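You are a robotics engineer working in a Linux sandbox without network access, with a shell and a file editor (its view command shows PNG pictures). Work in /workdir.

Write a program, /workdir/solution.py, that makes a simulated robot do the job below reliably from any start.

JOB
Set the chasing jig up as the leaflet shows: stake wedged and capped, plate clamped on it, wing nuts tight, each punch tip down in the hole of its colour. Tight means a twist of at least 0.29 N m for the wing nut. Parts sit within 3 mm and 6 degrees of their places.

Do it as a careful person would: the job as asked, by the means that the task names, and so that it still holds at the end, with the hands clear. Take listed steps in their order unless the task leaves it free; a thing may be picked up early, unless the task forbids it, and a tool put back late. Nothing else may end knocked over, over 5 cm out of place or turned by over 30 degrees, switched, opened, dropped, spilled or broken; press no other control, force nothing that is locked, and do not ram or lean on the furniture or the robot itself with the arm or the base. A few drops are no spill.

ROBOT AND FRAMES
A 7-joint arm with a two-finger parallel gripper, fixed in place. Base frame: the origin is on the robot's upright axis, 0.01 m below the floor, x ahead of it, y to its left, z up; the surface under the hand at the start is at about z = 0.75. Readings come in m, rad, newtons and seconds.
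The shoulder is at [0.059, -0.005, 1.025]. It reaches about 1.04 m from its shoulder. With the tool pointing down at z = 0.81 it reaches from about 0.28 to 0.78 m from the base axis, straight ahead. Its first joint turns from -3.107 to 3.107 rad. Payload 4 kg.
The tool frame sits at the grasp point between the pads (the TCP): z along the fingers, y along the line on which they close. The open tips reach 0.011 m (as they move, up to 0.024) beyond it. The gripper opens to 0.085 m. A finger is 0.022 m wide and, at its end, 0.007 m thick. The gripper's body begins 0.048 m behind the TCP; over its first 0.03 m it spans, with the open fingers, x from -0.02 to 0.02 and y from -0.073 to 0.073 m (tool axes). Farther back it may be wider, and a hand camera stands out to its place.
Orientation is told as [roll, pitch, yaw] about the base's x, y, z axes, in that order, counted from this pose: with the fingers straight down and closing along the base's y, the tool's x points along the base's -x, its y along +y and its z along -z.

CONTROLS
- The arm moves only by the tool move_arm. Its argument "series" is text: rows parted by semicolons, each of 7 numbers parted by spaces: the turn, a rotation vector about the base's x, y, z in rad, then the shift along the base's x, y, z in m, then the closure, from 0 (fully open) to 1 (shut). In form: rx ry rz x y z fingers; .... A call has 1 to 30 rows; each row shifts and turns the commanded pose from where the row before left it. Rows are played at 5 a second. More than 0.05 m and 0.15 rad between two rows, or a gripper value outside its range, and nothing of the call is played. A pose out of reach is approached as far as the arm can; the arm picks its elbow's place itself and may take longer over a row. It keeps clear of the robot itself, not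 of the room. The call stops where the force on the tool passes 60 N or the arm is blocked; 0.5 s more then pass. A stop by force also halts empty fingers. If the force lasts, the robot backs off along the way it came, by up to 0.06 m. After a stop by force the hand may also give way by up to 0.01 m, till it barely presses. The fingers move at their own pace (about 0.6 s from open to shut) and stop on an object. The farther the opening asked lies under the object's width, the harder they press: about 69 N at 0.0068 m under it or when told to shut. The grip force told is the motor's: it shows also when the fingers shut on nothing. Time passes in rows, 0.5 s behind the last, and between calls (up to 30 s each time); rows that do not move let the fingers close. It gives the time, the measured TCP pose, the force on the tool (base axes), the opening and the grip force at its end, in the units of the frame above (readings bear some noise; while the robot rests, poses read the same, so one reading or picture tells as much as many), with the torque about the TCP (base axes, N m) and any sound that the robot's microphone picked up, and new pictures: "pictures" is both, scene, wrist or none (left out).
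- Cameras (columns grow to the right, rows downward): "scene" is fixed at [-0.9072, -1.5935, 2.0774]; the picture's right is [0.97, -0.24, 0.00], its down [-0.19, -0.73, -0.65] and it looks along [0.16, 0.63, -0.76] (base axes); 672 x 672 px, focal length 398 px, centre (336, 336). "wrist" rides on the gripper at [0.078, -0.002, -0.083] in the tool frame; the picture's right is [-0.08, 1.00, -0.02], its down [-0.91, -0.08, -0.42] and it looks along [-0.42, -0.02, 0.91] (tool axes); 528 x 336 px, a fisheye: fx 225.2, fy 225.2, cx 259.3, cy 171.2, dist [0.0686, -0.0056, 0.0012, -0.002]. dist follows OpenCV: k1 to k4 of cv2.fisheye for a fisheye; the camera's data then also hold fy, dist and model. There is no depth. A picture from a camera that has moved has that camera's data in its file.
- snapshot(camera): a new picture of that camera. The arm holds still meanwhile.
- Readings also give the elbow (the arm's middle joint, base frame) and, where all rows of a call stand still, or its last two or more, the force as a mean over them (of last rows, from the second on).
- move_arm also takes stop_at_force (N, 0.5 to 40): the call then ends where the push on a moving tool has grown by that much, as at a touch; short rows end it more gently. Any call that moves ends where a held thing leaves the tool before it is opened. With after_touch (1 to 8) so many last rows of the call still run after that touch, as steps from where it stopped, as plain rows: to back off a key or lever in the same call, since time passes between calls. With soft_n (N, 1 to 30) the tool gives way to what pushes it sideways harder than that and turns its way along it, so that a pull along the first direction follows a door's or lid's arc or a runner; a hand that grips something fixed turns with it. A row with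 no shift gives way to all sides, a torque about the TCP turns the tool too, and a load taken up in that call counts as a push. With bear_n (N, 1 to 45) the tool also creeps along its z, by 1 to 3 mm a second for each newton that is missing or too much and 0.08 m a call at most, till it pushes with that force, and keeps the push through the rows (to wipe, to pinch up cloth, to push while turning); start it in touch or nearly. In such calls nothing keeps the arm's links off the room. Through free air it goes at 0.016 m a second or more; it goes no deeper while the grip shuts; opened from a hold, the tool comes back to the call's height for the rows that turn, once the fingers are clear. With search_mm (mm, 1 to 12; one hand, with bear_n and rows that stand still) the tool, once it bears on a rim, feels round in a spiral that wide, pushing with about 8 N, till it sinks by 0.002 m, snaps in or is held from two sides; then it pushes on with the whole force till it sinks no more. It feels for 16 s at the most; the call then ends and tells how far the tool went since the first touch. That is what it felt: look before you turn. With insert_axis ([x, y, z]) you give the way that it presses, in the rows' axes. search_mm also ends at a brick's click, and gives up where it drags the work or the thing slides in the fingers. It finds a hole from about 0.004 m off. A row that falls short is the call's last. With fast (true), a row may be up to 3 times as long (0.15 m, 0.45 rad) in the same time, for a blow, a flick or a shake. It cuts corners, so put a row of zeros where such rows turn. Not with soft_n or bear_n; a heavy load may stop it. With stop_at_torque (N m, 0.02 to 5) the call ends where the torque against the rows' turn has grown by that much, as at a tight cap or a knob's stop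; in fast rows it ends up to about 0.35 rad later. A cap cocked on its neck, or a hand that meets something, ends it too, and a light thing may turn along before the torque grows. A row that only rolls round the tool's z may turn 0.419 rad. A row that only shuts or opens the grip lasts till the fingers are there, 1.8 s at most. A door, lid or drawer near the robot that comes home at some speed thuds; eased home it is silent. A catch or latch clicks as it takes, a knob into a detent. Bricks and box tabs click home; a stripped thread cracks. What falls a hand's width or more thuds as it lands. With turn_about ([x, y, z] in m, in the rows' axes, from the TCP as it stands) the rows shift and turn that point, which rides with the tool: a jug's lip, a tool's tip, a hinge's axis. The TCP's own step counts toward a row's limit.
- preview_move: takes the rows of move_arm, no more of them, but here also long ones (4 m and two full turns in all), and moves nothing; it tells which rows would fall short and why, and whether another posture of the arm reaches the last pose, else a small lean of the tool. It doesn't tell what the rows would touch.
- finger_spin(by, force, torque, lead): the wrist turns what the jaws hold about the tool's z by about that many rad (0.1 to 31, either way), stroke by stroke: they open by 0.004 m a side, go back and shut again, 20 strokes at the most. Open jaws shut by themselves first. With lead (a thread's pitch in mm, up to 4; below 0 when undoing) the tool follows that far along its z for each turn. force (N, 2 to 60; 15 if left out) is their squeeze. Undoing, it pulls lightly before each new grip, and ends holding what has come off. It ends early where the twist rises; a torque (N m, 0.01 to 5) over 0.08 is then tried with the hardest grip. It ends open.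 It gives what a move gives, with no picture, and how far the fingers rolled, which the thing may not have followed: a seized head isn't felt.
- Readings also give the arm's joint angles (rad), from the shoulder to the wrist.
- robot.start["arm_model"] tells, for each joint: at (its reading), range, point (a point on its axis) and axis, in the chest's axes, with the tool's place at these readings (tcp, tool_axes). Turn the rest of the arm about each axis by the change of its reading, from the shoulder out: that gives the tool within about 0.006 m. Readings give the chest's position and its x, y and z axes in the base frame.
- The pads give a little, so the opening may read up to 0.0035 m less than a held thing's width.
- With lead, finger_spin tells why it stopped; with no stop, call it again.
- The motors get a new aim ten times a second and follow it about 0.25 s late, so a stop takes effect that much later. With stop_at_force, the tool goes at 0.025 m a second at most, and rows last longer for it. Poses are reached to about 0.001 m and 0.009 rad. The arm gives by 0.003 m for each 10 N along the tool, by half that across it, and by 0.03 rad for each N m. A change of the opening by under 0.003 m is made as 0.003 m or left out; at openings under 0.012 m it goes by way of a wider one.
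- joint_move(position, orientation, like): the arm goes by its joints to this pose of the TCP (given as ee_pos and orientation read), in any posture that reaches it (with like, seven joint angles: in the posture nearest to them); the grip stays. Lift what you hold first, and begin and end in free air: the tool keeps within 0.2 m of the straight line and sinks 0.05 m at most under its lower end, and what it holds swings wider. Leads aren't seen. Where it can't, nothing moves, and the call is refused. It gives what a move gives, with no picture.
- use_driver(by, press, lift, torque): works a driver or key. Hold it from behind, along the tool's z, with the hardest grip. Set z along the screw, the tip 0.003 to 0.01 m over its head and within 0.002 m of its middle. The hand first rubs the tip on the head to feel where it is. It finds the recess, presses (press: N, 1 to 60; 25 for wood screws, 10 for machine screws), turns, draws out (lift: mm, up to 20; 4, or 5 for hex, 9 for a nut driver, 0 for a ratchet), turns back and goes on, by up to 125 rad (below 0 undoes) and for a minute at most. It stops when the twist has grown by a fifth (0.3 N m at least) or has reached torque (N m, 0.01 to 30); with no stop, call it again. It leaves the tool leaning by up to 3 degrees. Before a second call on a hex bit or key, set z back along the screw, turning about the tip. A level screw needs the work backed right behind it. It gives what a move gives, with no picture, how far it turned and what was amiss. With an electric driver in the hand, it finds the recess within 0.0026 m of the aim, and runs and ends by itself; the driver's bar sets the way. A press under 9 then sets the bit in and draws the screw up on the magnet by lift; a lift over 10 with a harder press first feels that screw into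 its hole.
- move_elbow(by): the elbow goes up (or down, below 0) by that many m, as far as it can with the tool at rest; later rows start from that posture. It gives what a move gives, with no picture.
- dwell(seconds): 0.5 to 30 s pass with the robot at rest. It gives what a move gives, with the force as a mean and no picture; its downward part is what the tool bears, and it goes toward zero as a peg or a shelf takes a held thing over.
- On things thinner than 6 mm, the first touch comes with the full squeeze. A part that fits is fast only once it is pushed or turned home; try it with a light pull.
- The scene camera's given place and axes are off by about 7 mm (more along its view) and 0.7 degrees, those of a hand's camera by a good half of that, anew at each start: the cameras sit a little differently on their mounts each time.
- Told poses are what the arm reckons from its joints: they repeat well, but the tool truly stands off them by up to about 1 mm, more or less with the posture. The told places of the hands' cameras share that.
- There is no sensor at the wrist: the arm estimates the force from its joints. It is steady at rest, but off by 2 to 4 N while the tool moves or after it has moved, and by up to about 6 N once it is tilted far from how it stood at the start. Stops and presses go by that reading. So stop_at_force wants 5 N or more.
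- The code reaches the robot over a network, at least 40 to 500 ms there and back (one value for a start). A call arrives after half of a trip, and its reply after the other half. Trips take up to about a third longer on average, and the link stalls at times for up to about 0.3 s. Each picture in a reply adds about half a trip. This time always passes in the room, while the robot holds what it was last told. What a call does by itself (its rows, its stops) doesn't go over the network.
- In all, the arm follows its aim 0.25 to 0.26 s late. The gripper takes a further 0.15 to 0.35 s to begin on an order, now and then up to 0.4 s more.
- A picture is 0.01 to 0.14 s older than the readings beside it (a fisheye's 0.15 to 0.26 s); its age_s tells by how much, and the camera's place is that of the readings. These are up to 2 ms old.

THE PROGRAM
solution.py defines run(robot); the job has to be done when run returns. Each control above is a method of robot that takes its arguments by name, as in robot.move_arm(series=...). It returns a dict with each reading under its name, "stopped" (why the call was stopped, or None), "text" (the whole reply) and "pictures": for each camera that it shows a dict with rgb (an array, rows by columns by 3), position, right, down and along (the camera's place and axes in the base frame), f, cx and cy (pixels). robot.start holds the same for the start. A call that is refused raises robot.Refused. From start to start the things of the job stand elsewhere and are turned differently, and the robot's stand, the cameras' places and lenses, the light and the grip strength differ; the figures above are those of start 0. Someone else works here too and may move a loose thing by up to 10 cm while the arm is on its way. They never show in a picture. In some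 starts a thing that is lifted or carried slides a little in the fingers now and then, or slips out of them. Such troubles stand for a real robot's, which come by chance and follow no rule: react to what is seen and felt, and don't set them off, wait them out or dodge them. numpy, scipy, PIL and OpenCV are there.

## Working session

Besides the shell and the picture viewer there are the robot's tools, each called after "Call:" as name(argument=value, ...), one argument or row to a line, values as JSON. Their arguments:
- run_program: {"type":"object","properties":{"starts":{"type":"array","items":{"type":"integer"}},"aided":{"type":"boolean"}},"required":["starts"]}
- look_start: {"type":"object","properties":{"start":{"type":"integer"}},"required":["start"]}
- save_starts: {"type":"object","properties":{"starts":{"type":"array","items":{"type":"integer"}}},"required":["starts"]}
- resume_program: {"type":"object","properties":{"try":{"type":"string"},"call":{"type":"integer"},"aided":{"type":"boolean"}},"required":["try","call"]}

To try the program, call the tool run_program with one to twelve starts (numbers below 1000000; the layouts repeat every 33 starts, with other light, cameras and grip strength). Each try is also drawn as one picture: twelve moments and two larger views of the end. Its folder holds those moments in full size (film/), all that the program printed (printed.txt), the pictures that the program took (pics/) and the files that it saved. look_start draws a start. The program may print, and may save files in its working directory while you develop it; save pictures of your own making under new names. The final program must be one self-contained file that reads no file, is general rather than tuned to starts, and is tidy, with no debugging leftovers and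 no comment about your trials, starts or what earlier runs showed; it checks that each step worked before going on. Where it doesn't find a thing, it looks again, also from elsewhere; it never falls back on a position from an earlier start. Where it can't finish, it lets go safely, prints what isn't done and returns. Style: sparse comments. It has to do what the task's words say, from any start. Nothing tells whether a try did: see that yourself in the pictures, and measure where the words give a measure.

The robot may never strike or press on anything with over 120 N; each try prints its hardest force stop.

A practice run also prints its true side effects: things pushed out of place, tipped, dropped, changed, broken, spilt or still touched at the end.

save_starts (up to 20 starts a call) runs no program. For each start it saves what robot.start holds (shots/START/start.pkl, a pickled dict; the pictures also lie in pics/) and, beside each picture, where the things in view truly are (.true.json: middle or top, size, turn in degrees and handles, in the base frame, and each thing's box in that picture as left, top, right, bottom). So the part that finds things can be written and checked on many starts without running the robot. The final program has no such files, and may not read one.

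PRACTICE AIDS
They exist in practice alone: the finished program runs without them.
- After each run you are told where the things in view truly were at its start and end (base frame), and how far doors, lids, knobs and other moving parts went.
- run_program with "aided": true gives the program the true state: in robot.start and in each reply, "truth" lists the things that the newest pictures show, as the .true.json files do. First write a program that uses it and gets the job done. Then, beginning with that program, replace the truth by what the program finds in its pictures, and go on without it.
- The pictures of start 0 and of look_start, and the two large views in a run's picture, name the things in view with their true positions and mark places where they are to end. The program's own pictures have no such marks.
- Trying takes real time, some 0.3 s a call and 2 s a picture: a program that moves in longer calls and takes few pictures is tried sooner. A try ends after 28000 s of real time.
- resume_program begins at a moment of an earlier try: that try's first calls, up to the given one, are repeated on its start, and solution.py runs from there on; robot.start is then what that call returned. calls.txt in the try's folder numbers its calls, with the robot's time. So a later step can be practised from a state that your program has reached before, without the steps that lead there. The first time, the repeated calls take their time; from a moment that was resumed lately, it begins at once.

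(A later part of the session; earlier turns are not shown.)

Call:
run_program(
  starts=[3044,3045,3046,3047,3048,3049,3050,3051,3052,3053,3054,3055],
)

```text
start 3044: the program ran to its end; ended at 1457 s after 753 calls; force stops 0; side effects: none; picture: runs/065_start3044/film.png
truly, at the start (base frame, m): round steel stake middle [0.283, 0.226, 0.772], turned -94.0 degrees; pale wedge middle [0.509, 0.592, 0.744], turned -3.0 degrees; leather cap middle [0.583, 0.648, 0.743], turned 75.0 degrees; fish scale plate middle [0.344, 0.503, 0.743], turned 35.0 degrees; clamp dog middle [0.556, -0.327, 0.738], turned -169.0 degrees; clamp dog middle [0.666, -0.019, 0.738], turned -145.0 degrees; clamp dog middle [0.331, -0.012, 0.738], turned 78.0 degrees; red banded punch middle [0.476, -0.172, 0.789], turned 156.0 degrees; yellow banded punch middle [0.479, -0.127, 0.789], turned -130.0 degrees; green banded punch middle [0.483, -0.083, 0.789], turned 173.0 degrees; blue banded punch middle [0.472, -0.216, 0.789], turned -48.0 degrees; wing nut middle [0.575, -0.133, 0.741], turned 96.0 degrees; wing nut middle [0.454, -0.3, 0.741], turned 170.0 degrees; wing nut middle [0.589, -0.189, 0.741], turned -21.0 degrees; leaflet middle [0.763, 0.276, 0.869], turned -89.0 degrees; stake keeper middle [0.578, 0.436, 0.754], turned -72.0 degrees
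truly, at the end (base frame, m): pale wedge middle [0.421, 0.186, 0.79], turned -86.0 degrees; fish scale plate middle [0.439, 0.188, 0.86], turned -7.0 degrees; clamp dog middle [0.396, 0.1, 0.875], turned -116.0 degrees; clamp dog middle [0.536, 0.192, 0.875], turned 4.0 degrees; clamp dog middle [0.386, 0.268, 0.875], turned 123.0 degrees; red banded punch middle [0.397, 0.019, 0.807], turned -178.0 degrees; yellow banded punch middle [0.443, 0.022, 0.807], turned -73.0 degrees; green banded punch middle [0.489, 0.025, 0.807], turned -179.0 degrees; blue banded punch middle [0.536, 0.027, 0.807], turned -24.0 degrees; wing nut middle [0.538, 0.193, 0.891], turned -105.0 degrees; wing nut middle [0.395, 0.098, 0.891], turned -116.0 degrees; wing nut middle [0.385, 0.269, 0.891], turned 89.0 degrees; stake keeper middle [0.578, 0.436, 0.754], turned -72.0 degrees; punch stand middle [0.478, -0.149, 0.76], turned -95.0 degrees; leaflet middle [0.763, 0.276, 0.869], turned -89.0 degrees
Wing nut tightened with 0.75 N m.
Wing nut tightened with 0.67 N m.
Wing nut tightened with 1.08 N m.
The chasing jig is set up.

start 3045: the program ran to its end; ended at 1416 s after 724 calls; force stops 0; side effects: none; picture: runs/065_start3045/film.png
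truly, at the start (base frame, m): round steel stake middle [0.62, 0.314, 0.772], turned 112.0 degrees; pale wedge middle [0.511, 0.427, 0.743], turned -56.0 degrees; leather cap middle [0.296, 0.514, 0.741], turned 21.0 degrees; fish scale plate middle [0.349, 0.26, 0.741], turned -21.0 degrees; clamp dog middle [0.429, -0.216, 0.737], turned -124.0 degrees; clamp dog middle [0.365, -0.352, 0.737], turned 18.0 degrees; clamp dog middle [0.369, -0.47, 0.737], turned 122.0 degrees; red banded punch middle [0.596, -0.361, 0.789], turned -151.0 degrees; yellow banded punch middle [0.565, -0.275, 0.789], turned -173.0 degrees; green banded punch middle [0.581, -0.318, 0.789], turned 56.0 degrees; blue banded punch middle [0.55, -0.231, 0.789], turned -48.0 degrees; wing nut middle [0.457, -0.342, 0.74], turned 29.0 degrees; wing nut middle [0.309, -0.325, 0.74], turned 7.0 degrees; wing nut middle [0.626, -0.036, 0.74], turned -120.0 degrees; stake keeper middle [0.564, 0.234, 0.753], turned -43.0 degrees; leaflet middle [0.791, 0.046, 0.87], turned -80.0 degrees
truly, at the end (base frame, m): pale wedge middle [0.414, 0.021, 0.79], turned -86.0 degrees; fish scale plate middle [0.433, 0.022, 0.863], turned -47.0 degrees; clamp dog middle [0.534, 0.028, 0.878], turned 4.0 degrees; clamp dog middle [0.377, 0.106, 0.878], turned 124.0 degrees; clamp dog middle [0.388, -0.069, 0.878], turned -116.0 degrees; red banded punch middle [0.39, -0.151, 0.808], turned -138.0 degrees; yellow banded punch middle [0.438, -0.149, 0.808], turned -146.0 degrees; green banded punch middle [0.486, -0.146, 0.808], turned 69.0 degrees; blue banded punch middle [0.533, -0.142, 0.808], turned -37.0 degrees; wing nut middle [0.388, -0.07, 0.894], turned 153.0 degrees; wing nut middle [0.376,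 0.107, 0.894], turned -6.0 degrees; wing nut middle [0.535, 0.029, 0.894], turned -8.0 degrees; stake keeper middle [0.564, 0.234, 0.753], turned -43.0 degrees; leaflet middle [0.791, 0.046, 0.87], turned -80.0 degrees
Wing nut tightened with 0.93 N m.
Wing nut tightened with 1.23 N m.
Wing nut tightened with 0.66 N m.
The chasing jig is set up.

start 3046: the program ran to its end; ended at 1389 s after 725 calls; force stops 0; side effects: none; picture: runs/065_start3046/film.png
truly, at the start (base frame, m): round steel stake middle [0.271, 0.698, 0.787], turned -107.0 degrees; pale wedge middle [-0.105, 0.763, 0.76], turned -56.0 degrees; leather cap middle [0.052, 0.798, 0.759], turned 67.0 degrees; fish scale plate middle [0.012, 0.581, 0.759], turned 127.0 degrees; clamp dog middle [0.547, 0.433, 0.755], turned 65.0 degrees; clamp dog middle [0.418, 0.211, 0.755], turned -133.0 degrees; clamp dog middle [0.5, 0.095, 0.755], turned 57.0 degrees; red banded punch middle [0.468, 0.371, 0.803], turned -23.0 degrees; yellow banded punch middle [0.504, 0.348, 0.803], turned -2.0 degrees; green banded punch middle [0.54, 0.326, 0.803], turned -133.0 degrees; blue banded punch middle [0.577, 0.303, 0.803], turned 179.0 degrees; wing nut middle [0.402, 0.321, 0.758], turned 73.0 degrees; wing nut middle [0.322, 0.297, 0.758], turned 38.0 degrees; wing nut middle [0.237, 0.297, 0.758], turned 27.0 degrees; stake keeper middle [0.137, 0.681, 0.789], turned 3.0 degrees
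truly, at the end (base frame, m): pale wedge middle [0.23, 0.48, 0.805], turned -46.0 degrees; fish scale plate middle [0.242, 0.494, 0.872], turned -145.0 degrees; clamp dog middle [0.311, 0.558, 0.886], turned 44.0 degrees; clamp dog middle [0.153, 0.52, 0.886], turned 163.0 degrees; clamp dog middle [0.265, 0.401, 0.886], turned -76.0 degrees; red banded punch middle [0.315, 0.343, 0.821], turned -20.0 degrees; yellow banded punch middle [0.348, 0.374, 0.821], turned 46.0 degrees; green banded punch middle [0.38, 0.405, 0.821], turned -90.0 degrees; blue banded punch middle [0.413, 0.436, 0.821], turned -164.0 degrees; wing nut middle [0.312, 0.559, 0.901], turned -168.0 degrees; wing nut middle [0.265, 0.4, 0.901], turned -170.0 degrees; wing nut middle [0.151, 0.52, 0.901], turned -159.0 degrees; stake keeper middle [0.137, 0.681, 0.789], turned 3.0 degrees; punch stand middle [0.522, 0.337, 0.775], turned -32.0 degrees
Wing nut tightened with 0.59 N m.
Wing nut tightened with 0.64 N m.
Wing nut tightened with 0.66 N m.
The chasing jig is set up.

start 3047: the program ran to its end; ended at 1767 s after 907 calls; force stops 0; side effects: none; picture: runs/065_start3047/film.png
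truly, at the start (base frame, m): round steel stake middle [0.424, 0.573, 0.784], turned 105.0 degrees; pale wedge middle [0.28, 0.529, 0.756], turned -61.0 degrees; leather cap middle [0.174, 0.572, 0.754], turned 23.0 degrees; fish scale plate middle [0.281, 0.399, 0.755], turned -49.0 degrees; clamp dog middle [0.469, -0.127, 0.75], turned 68.0 degrees; clamp dog middle [0.374, -0.088, 0.75], turned 9.0 degrees; clamp dog middle [0.328, -0.271, 0.75], turned -63.0 degrees; red banded punch middle [0.598, -0.149, 0.801], turned -173.0 degrees; yellow banded punch middle [0.608, -0.193, 0.801], turned -83.0 degrees; green banded punch middle [0.619, -0.236, 0.801], turned -144.0 degrees; blue banded punch middle [0.587, -0.105, 0.801], turned -74.0 degrees; wing nut middle [0.271, -0.044, 0.753], turned 97.0 degrees; wing nut middle [0.442, -0.273, 0.753], turned -112.0 degrees; stake keeper middle [0.484, 0.409, 0.766], turned -28.0 degrees
truly, at the end (base frame, m): pale wedge middle [0.382, 0.159, 0.802], turned -77.0 degrees; fish scale plate middle [0.4, 0.163, 0.874], turned -100.0 degrees; clamp dog middle [0.334, 0.236, 0.889], turned 133.0 degrees; clamp dog middle [0.498, 0.185, 0.889], turned 12.0 degrees; clamp dog middle [0.372, 0.069, 0.889], turned -107.0 degrees; red banded punch middle [0.386, -0.012, 0.82], turned -159.0 degrees; yellow banded punch middle [0.432, -0.001, 0.82], turned -62.0 degrees; green banded punch middle [0.477, 0.009, 0.82], turned -120.0 degrees; blue banded punch middle [0.523, 0.019, 0.82], turned -29.0 degrees; wing nut middle [0.333, 0.236, 0.905], turned -77.0 degrees; wing nut middle [0.499, 0.185, 0.905], turned 74.0 degrees; wing nut middle [0.371, 0.067, 0.905], turned 72.0 degrees; stake keeper middle [0.484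, 0.409, 0.766], turned -28.0 degrees
Wing nut tightened with 0.96 N m.
Wing nut tightened with 0.81 N m.
Wing nut tightened with 0.87 N m.
The chasing jig is set up.

start 3048: the program ran to its end; ended at 1490 s after 771 calls; force stops 0; side effects: none; picture: runs/065_start3048/film.png
truly, at the start (base frame, m): round steel stake middle [0.438, 0.387, 0.771], turned -153.0 degrees; pale wedge middle [0.303, 0.708, 0.744], turned -20.0 degrees; leather cap middle [0.257, 0.609, 0.743], turned -67.0 degrees; fish scale plate middle [0.325, 0.496, 0.743], turned 10.0 degrees; clamp dog middle [0.609, 0.17, 0.739], turned -129.0 degrees; clamp dog middle [0.37, -0.267, 0.739], turned 12.0 degrees; clamp dog middle [0.658, 0.024, 0.739], turned -99.0 degrees; red banded punch middle [0.536, -0.046, 0.787], turned -143.0 degrees; yellow banded punch middle [0.548, -0.005, 0.787], turned -16.0 degrees; green banded punch middle [0.525, -0.086, 0.787], turned 34.0 degrees; blue banded punch middle [0.513, -0.127, 0.787], turned 136.0 degrees; wing nut middle [0.313, 0.028, 0.742], turned -43.0 degrees; wing nut middle [0.265, 0.092, 0.742], turned 34.0 degrees; wing nut middle [0.342, -0.079, 0.742], turned -165.0 degrees; punch stand middle [0.531, -0.066, 0.759], turned -106.0 degrees
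truly, at the end (base frame, m): fish scale plate middle [0.398, 0.216, 0.855], turned -10.0 degrees; clamp dog middle [0.488, 0.234, 0.869], turned 11.0 degrees; clamp dog middle [0.367, 0.129, 0.869], turned -109.0 degrees; clamp dog middle [0.337, 0.287, 0.869], turned 130.0 degrees; red banded punch middle [0.377, 0.054, 0.804], turned -128.0 degrees; yellow banded punch middle [0.421, 0.061, 0.804], turned -4.0 degrees; green banded punch middle [0.464, 0.07, 0.804], turned 1.0 degrees; blue banded punch middle [0.508, 0.078, 0.804], turned 162.0 degrees; wing nut middle [0.337, 0.288, 0.884], turned -41.0 degrees; wing nut middle [0.49, 0.233, 0.884], turned -44.0 degrees; wing nut middle [0.366, 0.127, 0.884], turned -49.0 degrees; punch stand middle [0.531, -0.066, 0.759], turned -106.0 degrees; stake keeper middle [0.505, 0.445, 0.754], turned -76.0 degrees
Wing nut tightened with 0.74 N m.
Wing nut tightened with 0.99 N m.
Wing nut tightened with 0.78 N m.
The chasing jig is set up.

start 3049: the program ran to its end; ended at 1573 s after 748 calls; force stops 0; side effects: none; picture: runs/065_start3049/film.png
truly, at the start (base frame, m): round steel stake middle [0.686, 0.021, 0.777], turned 32.0 degrees; pale wedge middle [0.395, 0.183, 0.747], turned 106.0 degrees; leather cap middle [0.42, 0.388, 0.746], turned -169.0 degrees; fish scale plate middle [0.607, 0.407, 0.746], turned 173.0 degrees; clamp dog middle [0.427, -0.54, 0.741], turned 108.0 degrees; clamp dog middle [0.431, -0.23, 0.741], turned -100.0 degrees; clamp dog middle [0.572, -0.464, 0.741], turned -19.0 degrees; red banded punch middle [0.637, -0.373, 0.795], turned 17.0 degrees; yellow banded punch middle [0.601, -0.236, 0.795], turned -92.0 degrees; green banded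 punch middle [0.613, -0.282, 0.795], turned 59.0 degrees; blue banded punch middle [0.625, -0.327, 0.795], turned 113.0 degrees; wing nut middle [0.553, -0.532, 0.745], turned 165.0 degrees; wing nut middle [0.689, -0.113, 0.745], turned 46.0 degrees; wing nut middle [0.358, -0.18, 0.745], turned -23.0 degrees
truly, at the end (base frame, m): pale wedge middle [0.493, 0.008, 0.796], turned -89.0 degrees; fish scale plate middle [0.513, 0.006, 0.87], turned 100.0 degrees; clamp dog middle [0.463, -0.083, 0.886], turned -119.0 degrees; clamp dog middle [0.616, 0.011, 0.886], turned 2.0 degrees; clamp dog middle [0.459, 0.097, 0.886], turned 122.0 degrees; red banded punch middle [0.462, -0.168, 0.814], turned 21.0 degrees; yellow banded punch middle [0.51, -0.167, 0.814], turned -73.0 degrees; green banded punch middle [0.56, -0.166, 0.814], turned 77.0 degrees; blue banded punch middle [0.609, -0.164, 0.814], turned 128.0 degrees; wing nut middle [0.463, -0.084, 0.902], turned -40.0 degrees; wing nut middle [0.618, 0.01, 0.902], turned 158.0 degrees; wing nut middle [0.458, 0.097, 0.902], turned -7.0 degrees; stake keeper middle [0.581, 0.201, 0.757], turned -89.0 degrees; leaflet middle [0.86, 0.033, 0.878], turned -91.0 degrees
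Wing nut tightened with 0.89 N m.
Wing nut tightened with 0.97 N m.
Wing nut tightened with 0.71 N m.
The chasing jig is set up.

start 3050: the program ran to its end; ended at 1448 s after 786 calls; force stops 0; side effects: none; picture: runs/065_start3050/film.png
truly, at the start (base frame, m): round steel stake middle [0.613, 0.199, 0.772], turned -104.0 degrees; pale wedge middle [0.62, 0.361, 0.743], turned -63.0 degrees; leather cap middle [0.61, -0.104, 0.742], turned 100.0 degrees; fish scale plate middle [0.4, 0.18, 0.742], turned -24.0 degrees; clamp dog middle [0.186, -0.512, 0.738], turned 11.0 degrees; clamp dog middle [0.512, -0.438, 0.738], turned -5.0 degrees; clamp dog middle [0.382, -0.574, 0.738], turned 148.0 degrees; red banded punch middle [0.358, -0.461, 0.789], turned 111.0 degrees; yellow banded punch middle [0.365, -0.416, 0.789], turned -10.0 degrees; green banded punch middle [0.372, -0.372, 0.789], turned -92.0 degrees; blue banded punch middle [0.379, -0.327, 0.789], turned 54.0 degrees; wing nut middle [0.256, -0.31, 0.741], turned 152.0 degrees; wing nut middle [0.309, -0.537, 0.741], turned -35.0 degrees; wing nut middle [0.264, -0.579, 0.741], turned 83.0 degrees; punch stand middle [0.369, -0.394, 0.759], turned -99.0 degrees
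truly, at the end (base frame, m): pale wedge middle [0.415, -0.085, 0.789], turned -100.0 degrees; fish scale plate middle [0.433, -0.089, 0.861], turned -63.0 degrees; clamp dog middle [0.401, 0.005, 0.876], turned 111.0 degrees; clamp dog middle [0.531, -0.106, 0.876], turned -10.0 degrees; clamp dog middle [0.369, -0.164, 0.876], turned -130.0 degrees; red banded punch middle [0.352, -0.244, 0.807], turned 123.0 degrees; yellow banded punch middle [0.399, -0.251, 0.807], turned 35.0 degrees; green banded punch middle [0.445, -0.26, 0.807], turned -39.0 degrees; blue banded punch middle [0.491, -0.269, 0.807], turned 67.0 degrees; wing nut middle [0.532, -0.106, 0.892], turned 52.0 degrees; wing nut middle [0.4, 0.006, 0.892], turned -178.0 degrees; wing nut middle [0.369, -0.165, 0.892], turned -131.0 degrees; stake keeper middle [0.542, 0.093, 0.773], turned -121.0 degrees; leaflet middle [0.795, -0.113, 0.873], turned -99.0 degrees; punch stand middle [0.369, -0.394, 0.759], turned -99.0 degrees
Wing nut tightened with 0.90 N m.
Wing nut tightened with 0.85 N m.
Wing nut tightened with 0.56 N m.
The chasing jig is set up.

start 3051: the program ran to its end; ended at 1471 s after 782 calls; force stops 0; side effects: none; picture: runs/065_start3051/film.png
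truly, at the start (base frame, m): round steel stake middle [0.446, 0.617, 0.778], turned 43.0 degrees; pale wedge middle [0.194, 0.688, 0.751], turned 57.0 degrees; leather cap middle [0.531, 0.463, 0.75], turned 155.0 degrees; fish scale plate middle [0.22, 0.455, 0.75], turned 114.0 degrees; clamp dog middle [0.299, 0.198, 0.746], turned 177.0 degrees; clamp dog middle [0.44, -0.054, 0.746], turned -59.0 degrees; clamp dog middle [0.523, 0.113, 0.746], turned -61.0 degrees; red banded punch middle [0.617, 0.161, 0.793], turned 6.0 degrees; yellow banded punch middle [0.685, 0.115, 0.793], turned -173.0 degrees; green banded punch middle [0.719, 0.091, 0.793], turned -19.0 degrees; blue banded punch middle [0.651, 0.138, 0.793], turned -33.0 degrees; wing nut middle [0.578, -0.173, 0.749], turned 76.0 degrees; wing nut middle [0.748, -0.006, 0.749], turned 53.0 degrees; wing nut middle [0.629, -0.012, 0.749], turned 144.0 degrees; punch stand middle [0.668, 0.126, 0.766], turned -34.0 degrees
truly, at the end (base frame, m): fish scale plate middle [0.405, 0.32, 0.859], turned 100.0 degrees; clamp dog middle [0.48, 0.368, 0.873], turned 32.0 degrees; clamp dog middle [0.408, 0.229, 0.873], turned -88.0 degrees; clamp dog middle [0.324, 0.362, 0.873], turned 153.0 degrees; red banded punch middle [0.446, 0.165, 0.81], turned 13.0 degrees; yellow banded punch middle [0.481, 0.189, 0.81], turned -134.0 degrees; green banded punch middle [0.519, 0.212, 0.81], turned -4.0 degrees; blue banded punch middle [0.554, 0.235, 0.81], turned -26.0 degrees; wing nut middle [0.408, 0.228, 0.888], turned -80.0 degrees; wing nut middle [0.322, 0.362, 0.888], turned 128.0 degrees; wing nut middle [0.481, 0.369, 0.888], turned 114.0 degrees; punch stand middle [0.668, 0.126, 0.766],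 turned -34.0 degrees; stake keeper middle [0.356, 0.59, 0.76], turned -92.0 degrees
Wing nut tightened with 0.86 N m.
Wing nut tightened with 0.79 N m.
Wing nut tightened with 1.06 N m.
The chasing jig is set up.

start 3052: the program ran to its end; ended at 1604 s after 848 calls; force stops 0; side effects: none; picture: runs/065_start3052/film.png
truly, at the start (base frame, m): round steel stake middle [0.062, 0.733, 0.788], turned -62.0 degrees; pale wedge middle [0.399, 0.723, 0.758], turned -140.0 degrees; leather cap middle [0.276, 0.728, 0.757], turned 174.0 degrees; fish scale plate middle [0.164, 0.541, 0.757], turned -51.0 degrees; clamp dog middle [0.456, 0.107, 0.753], turned 80.0 degrees; clamp dog middle [0.302, 0.184, 0.753], turned 102.0 degrees; clamp dog middle [0.267, 0.276, 0.753], turned 133.0 degrees; yellow banded punch middle [0.564, 0.106, 0.806], turned -122.0 degrees; green banded punch middle [0.584, 0.063, 0.806], turned -118.0 degrees
truly, at the end (base frame, m): pale wedge middle [0.385, 0.356, 0.807], turned -57.0 degrees; fish scale plate middle [0.401, 0.366, 0.88], turned -94.0 degrees; clamp dog middle [0.405, 0.264, 0.896], turned -86.0 degrees; clamp dog middle [0.31, 0.414, 0.896], turned 153.0 degrees; clamp dog middle [0.488, 0.422, 0.896], turned 32.0 degrees; red banded punch middle [0.448, 0.191, 0.825], turned 20.0 degrees; yellow banded punch middle [0.49, 0.217, 0.825], turned -70.0 degrees; green banded punch middle [0.53, 0.243, 0.825], turned -66.0 degrees; blue banded punch middle [0.571, 0.27, 0.825], turned 47.0 degrees; wing nut middle [0.406, 0.263, 0.912], turned -117.0 degrees; wing nut middle [0.309, 0.415, 0.912], turned -105.0 degrees; wing nut middle [0.489, 0.423, 0.912], turned -105.0 degrees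; stake keeper middle [0.354, 0.615, 0.769], turned -36.0 degrees
Wing nut tightened with 0.82 N m.
Wing nut tightened with 0.70 N m.
Wing nut tightened with 0.96 N m.
The chasing jig is set up.

start 3053: the program ran to its end; ended at 2216 s after 989 calls; force stops 0; side effects: none; picture: runs/065_start3053/film.png
truly, at the start (base frame, m): round steel stake middle [0.151, 0.777, 0.78], turned -31.0 degrees; pale wedge middle [-0.046, 0.715, 0.75], turned -95.0 degrees; leather cap middle [0.041, 0.798, 0.749], turned -140.0 degrees; fish scale plate middle [0.096, 0.569, 0.749], turned -16.0 degrees; clamp dog middle [0.739, 0.196, 0.745], turned 3.0 degrees; clamp dog middle [0.167, 0.396, 0.745], turned -21.0 degrees; clamp dog middle [0.429, 0.239, 0.745], turned -101.0 degrees; red banded punch middle [0.513, 0.332, 0.797], turned 168.0 degrees; yellow banded punch middle [0.638, 0.275, 0.797], turned 126.0 degrees; green banded punch middle [0.555, 0.313, 0.797], turned -59.0 degrees; blue banded punch middle [0.596, 0.294, 0.797], turned -61.0 degrees; wing nut middle [0.496, 0.213, 0.748], turned 143.0 degrees; wing nut middle [0.375, 0.253, 0.748], turned -151.0 degrees
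truly, at the end (base frame, m): pale wedge middle [0.299, 0.451, 0.798], turned -37.0 degrees; fish scale plate middle [0.31, 0.466, 0.87], turned -40.0 degrees; clamp dog middle [0.35, 0.373, 0.885], turned -67.0 degrees; clamp dog middle [0.371, 0.547, 0.885], turned 53.0 degrees; clamp dog middle [0.211, 0.479, 0.885], turned 172.0 degrees; red banded punch middle [0.414, 0.32, 0.815], turned 167.0 degrees; yellow banded punch middle [0.443, 0.359, 0.815], turned 153.0 degrees; green banded punch middle [0.471, 0.397, 0.815], turned -42.0 degrees; blue banded punch middle [0.5, 0.434, 0.815], turned -43.0 degrees; wing nut middle [0.373, 0.548, 0.902], turned 155.0 degrees; wing nut middle [0.21, 0.479, 0.902], turned -10.0 degrees; wing nut middle [0.351, 0.372, 0.902], turned -26.0 degrees; stake keeper middle [0.212, 0.674, 0.76], turned -37.0 degrees; leaflet middle [0.535, 0.751, 0.876], turned -39.0 degrees
Wing nut tightened with 0.60 N m.
Wing nut tightened with 0.70 N m.
Wing nut tightened with 0.71 N m.
The chasing jig is set up.

start 3054: the program ran to its end; ended at 1694 s after 739 calls; force stops 0; side effects: none; picture: runs/065_start3054/film.png
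truly, at the start (base frame, m): round steel stake middle [0.754, 0.067, 0.784], turned -111.0 degrees; pale wedge middle [0.801, 0.401, 0.754], turned -26.0 degrees; leather cap middle [0.549, 0.467, 0.752], turned 82.0 degrees; fish scale plate middle [0.533, 0.267, 0.753], turned -129.0 degrees; clamp dog middle [0.468, -0.227, 0.748], turned 111.0 degrees; clamp dog middle [0.621, -0.477, 0.748], turned -41.0 degrees; clamp dog middle [0.561, -0.495, 0.748], turned 41.0 degrees; red banded punch middle [0.685, -0.312, 0.802], turned 91.0 degrees; yellow banded punch middle [0.617, -0.378, 0.802], turned 13.0 degrees; green banded punch middle [0.718, -0.279, 0.802], turned -72.0 degrees; blue banded punch middle [0.651, -0.345, 0.802], turned -114.0 degrees; wing nut middle [0.378, -0.44, 0.751], turned -38.0 degrees; wing nut middle [0.408, -0.038, 0.751], turned 10.0 degrees; wing nut middle [0.513, -0.419, 0.751], turned -165.0 degrees; punch stand middle [0.668, -0.329, 0.771], turned -136.0 degrees
truly, at the end (base frame, m): 
Wing nut tightened with 0.75 N m.
Wing nut tightened with 0.80 N m.
Wing nut tightened with 0.84 N m.
The chasing jig is set up.

start 3055: the program ran to its end; ended at 1533 s after 836 calls; force stops 0; side effects: none; picture: runs/065_start3055/film.png
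truly, at the start (base frame, m): round steel stake middle [0.674, 0.299, 0.789], turned 32.0 degrees; pale wedge middle [0.353, 0.658, 0.76], turned -40.0 degrees; leather cap middle [0.237, 0.702, 0.759], turned 24.0 degrees; fish scale plate middle [0.392, 0.469, 0.759], turned -36.0 degrees; clamp dog middle [0.724, -0.058, 0.755], turned -163.0 degrees; clamp dog middle [0.679, 0.033, 0.755], turned -71.0 degrees; clamp dog middle [0.469, -0.032, 0.755], turned -25.0 degrees; red banded punch middle [0.61, -0.162, 0.806], turned -128.0 degrees; yellow banded punch middle [0.587, -0.075, 0.806], turned 128.0 degrees; green banded punch middle [0.575, -0.031, 0.806], turned 41.0 degrees; blue banded punch middle [0.598, -0.118, 0.806], turned -157.0 degrees; wing nut middle [0.372, 0.064, 0.758], turned 100.0 degrees; wing nut middle [0.511, -0.232, 0.758], turned 12.0 degrees; wing nut middle [0.741, -0.209, 0.758], turned -146.0 degrees; punch stand middle [0.592, -0.096, 0.776], turned -75.0 degrees
truly, at the end (base frame, m): fish scale plate middle [0.48, 0.229, 0.878], turned -42.0 degrees; clamp dog middle [0.447, 0.136, 0.893], turned -109.0 degrees; clamp dog middle [0.578, 0.247, 0.893], turned 11.0 degrees; clamp dog middle [0.416, 0.305, 0.893], turned 130.0 degrees; red banded punch middle [0.457, 0.056, 0.825], turned -103.0 degrees; yellow banded punch middle [0.505, 0.064, 0.825], turned 168.0 degrees; green banded punch middle [0.55, 0.072, 0.825], turned 52.0 degrees; blue banded punch middle [0.597, 0.081, 0.825], turned -135.0 degrees; wing nut middle [0.578, 0.247, 0.909], turned -79.0 degrees; wing nut middle [0.415, 0.306, 0.909], turned 110.0 degrees; wing nut middle [0.446, 0.135, 0.909], turned 78.0 degrees; stake keeper middle [0.596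, 0.484, 0.77], turned -31.0 degrees; punch stand middle [0.592, -0.096, 0.776], turned -75.0 degrees
Wing nut tightened with 0.59 N m.
Wing nut tightened with 0.77 N m.
Wing nut tightened with 0.99 N m.
The chasing jig is set up.
```

```bash
cd /workdir && cat dev/final.sh && cat dev/exp.sh && wc -l src/*.py && ls runs 2>/dev/null | tail -5; ls
```

```text
#!/bin/bash
# builds the clean solution.py
cd /workdir; cat src/[a-y]_*.py | grep -v '#D$' > solution.py; python3 -m py_compile solution.py; wc -l solution.py
#!/bin/bash
# builds solution.py = library + dev hooks + experiment file(s)
cd /workdir; cat src/[a-y]_*.py dev/hooks.py "$@" > solution.py; python3 -m py_compile solution.py
  196 src/a_geom.py
  149 src/b_parts.py
  216 src/c_pictures.py
  112 src/d_see.py
  211 src/e_arm.py
  169 src/f_bench.py
  193 src/g_plan.py
  198 src/h_look.py
  274 src/i_handle.py
  270 src/j_job.py
 1988 total
065_start3051
065_start3052
065_start3053
065_start3054
065_start3055
__pycache__
dev
pics
runs
shots
solution.py
src
start0
tab.py
```

```bash
cd /workdir && cat dev/sum.sh && dev/sum.sh 65 2>&1 | head -80
```

```text
#!/bin/bash
# sum.sh RUNNUMBER : troubles and last step of each start
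for d in /workdir/runs/$(printf %03d $1)_start*; do echo "## $(basename $d): $(grep "] =====" $d/log.txt | tail -1 | cut -c1-70)"; grep -E "TROUBLE|DROPPED|SLID|searched|Error|again${2:+|$2}" $d/log.txt | cut -c1-150 | head -${3:-14}; done
## 065_start3044: [753] ===== end t 1456.8
[182] searched -0.6 [-2.  -0.3 -0.6] [ 0.1 -1.3  4. ]
[239] searched -1.2 [-0.  -0.5 -1.2] [-2.  -3.1 10. ]
## 065_start3045: [724] ===== end t 1415.5
## 065_start3046: [725] ===== end t 1388.5
## 065_start3047: [907] ===== end t 1767.2
[134] TROUBLE the way was not free
[135] DROPPED plate at [0.275  0.404  0.1758] from [0.2801 0.3994]
[135] TROUBLE the plate is not where it was
[150] TROUBLE the plate is not where it was
[263] TROUBLE the way was not free
[264] DROPPED dog at [ 0.4692 -0.126   0.0292] from [ 0.4696 -0.1245]
[264] TROUBLE the dog is not where it was
[345]    SLID 
[800] TROUBLE the punch slipped
[801] DROPPED punch at [ 0.6088 -0.1923  0.0976] from [ 0.6085 -0.192 ]
[801] TROUBLE the punch is not where it was
[847]    SLID 
## 065_start3048: [771] ===== end t 1490.2
## 065_start3049: [748] ===== end t 1573.1
[435] searched -1.4 [ 0.9 -0.9 -1.4] [-0.8  0.1  2.5]
## 065_start3050: [786] ===== end t 1447.4
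[379] TROUBLE the wing nut is not where it was
## 065_start3051: [782] ===== end t 1471.3
[116] TROUBLE the cap is not where it was
## 065_start3052: [848] ===== end t 1603.5
[49] TROUBLE no stake was found
[66] TROUBLE no stake was found
[283] TROUBLE the dog is not where it was
[511] TROUBLE the wing nut is not where it was
## 065_start3053: [989] ===== end t 2216.1
[64] searched 3.0 [ 0.3 -0.9  3. ] [-1.5 -8.9 10.8]
[253]    SLID 
[446] TROUBLE the wing nut is not where it was
[478] TROUBLE the wing nut is not where it was
[526] TROUBLE the wing nut is not where it was
[623] searched -1.4 [ 1.6 -0.6 -1.4] [ 0.2 -1.2  2.5]
[741] TROUBLE no wing nut was found
[758] TROUBLE no wing nut was found
[774] TROUBLE no wing nut was found
## 065_start3054: [739] ===== end t 1693.5
## 065_start3055: [836] ===== end t 1532.7
[583] TROUBLE the way was not free
[584] DROPPED wing nut at [ 0.4935 -0.2755  0.0622] from [ 0.4914 -0.2876]
[584] TROUBLE the wing nut is not where it was
```

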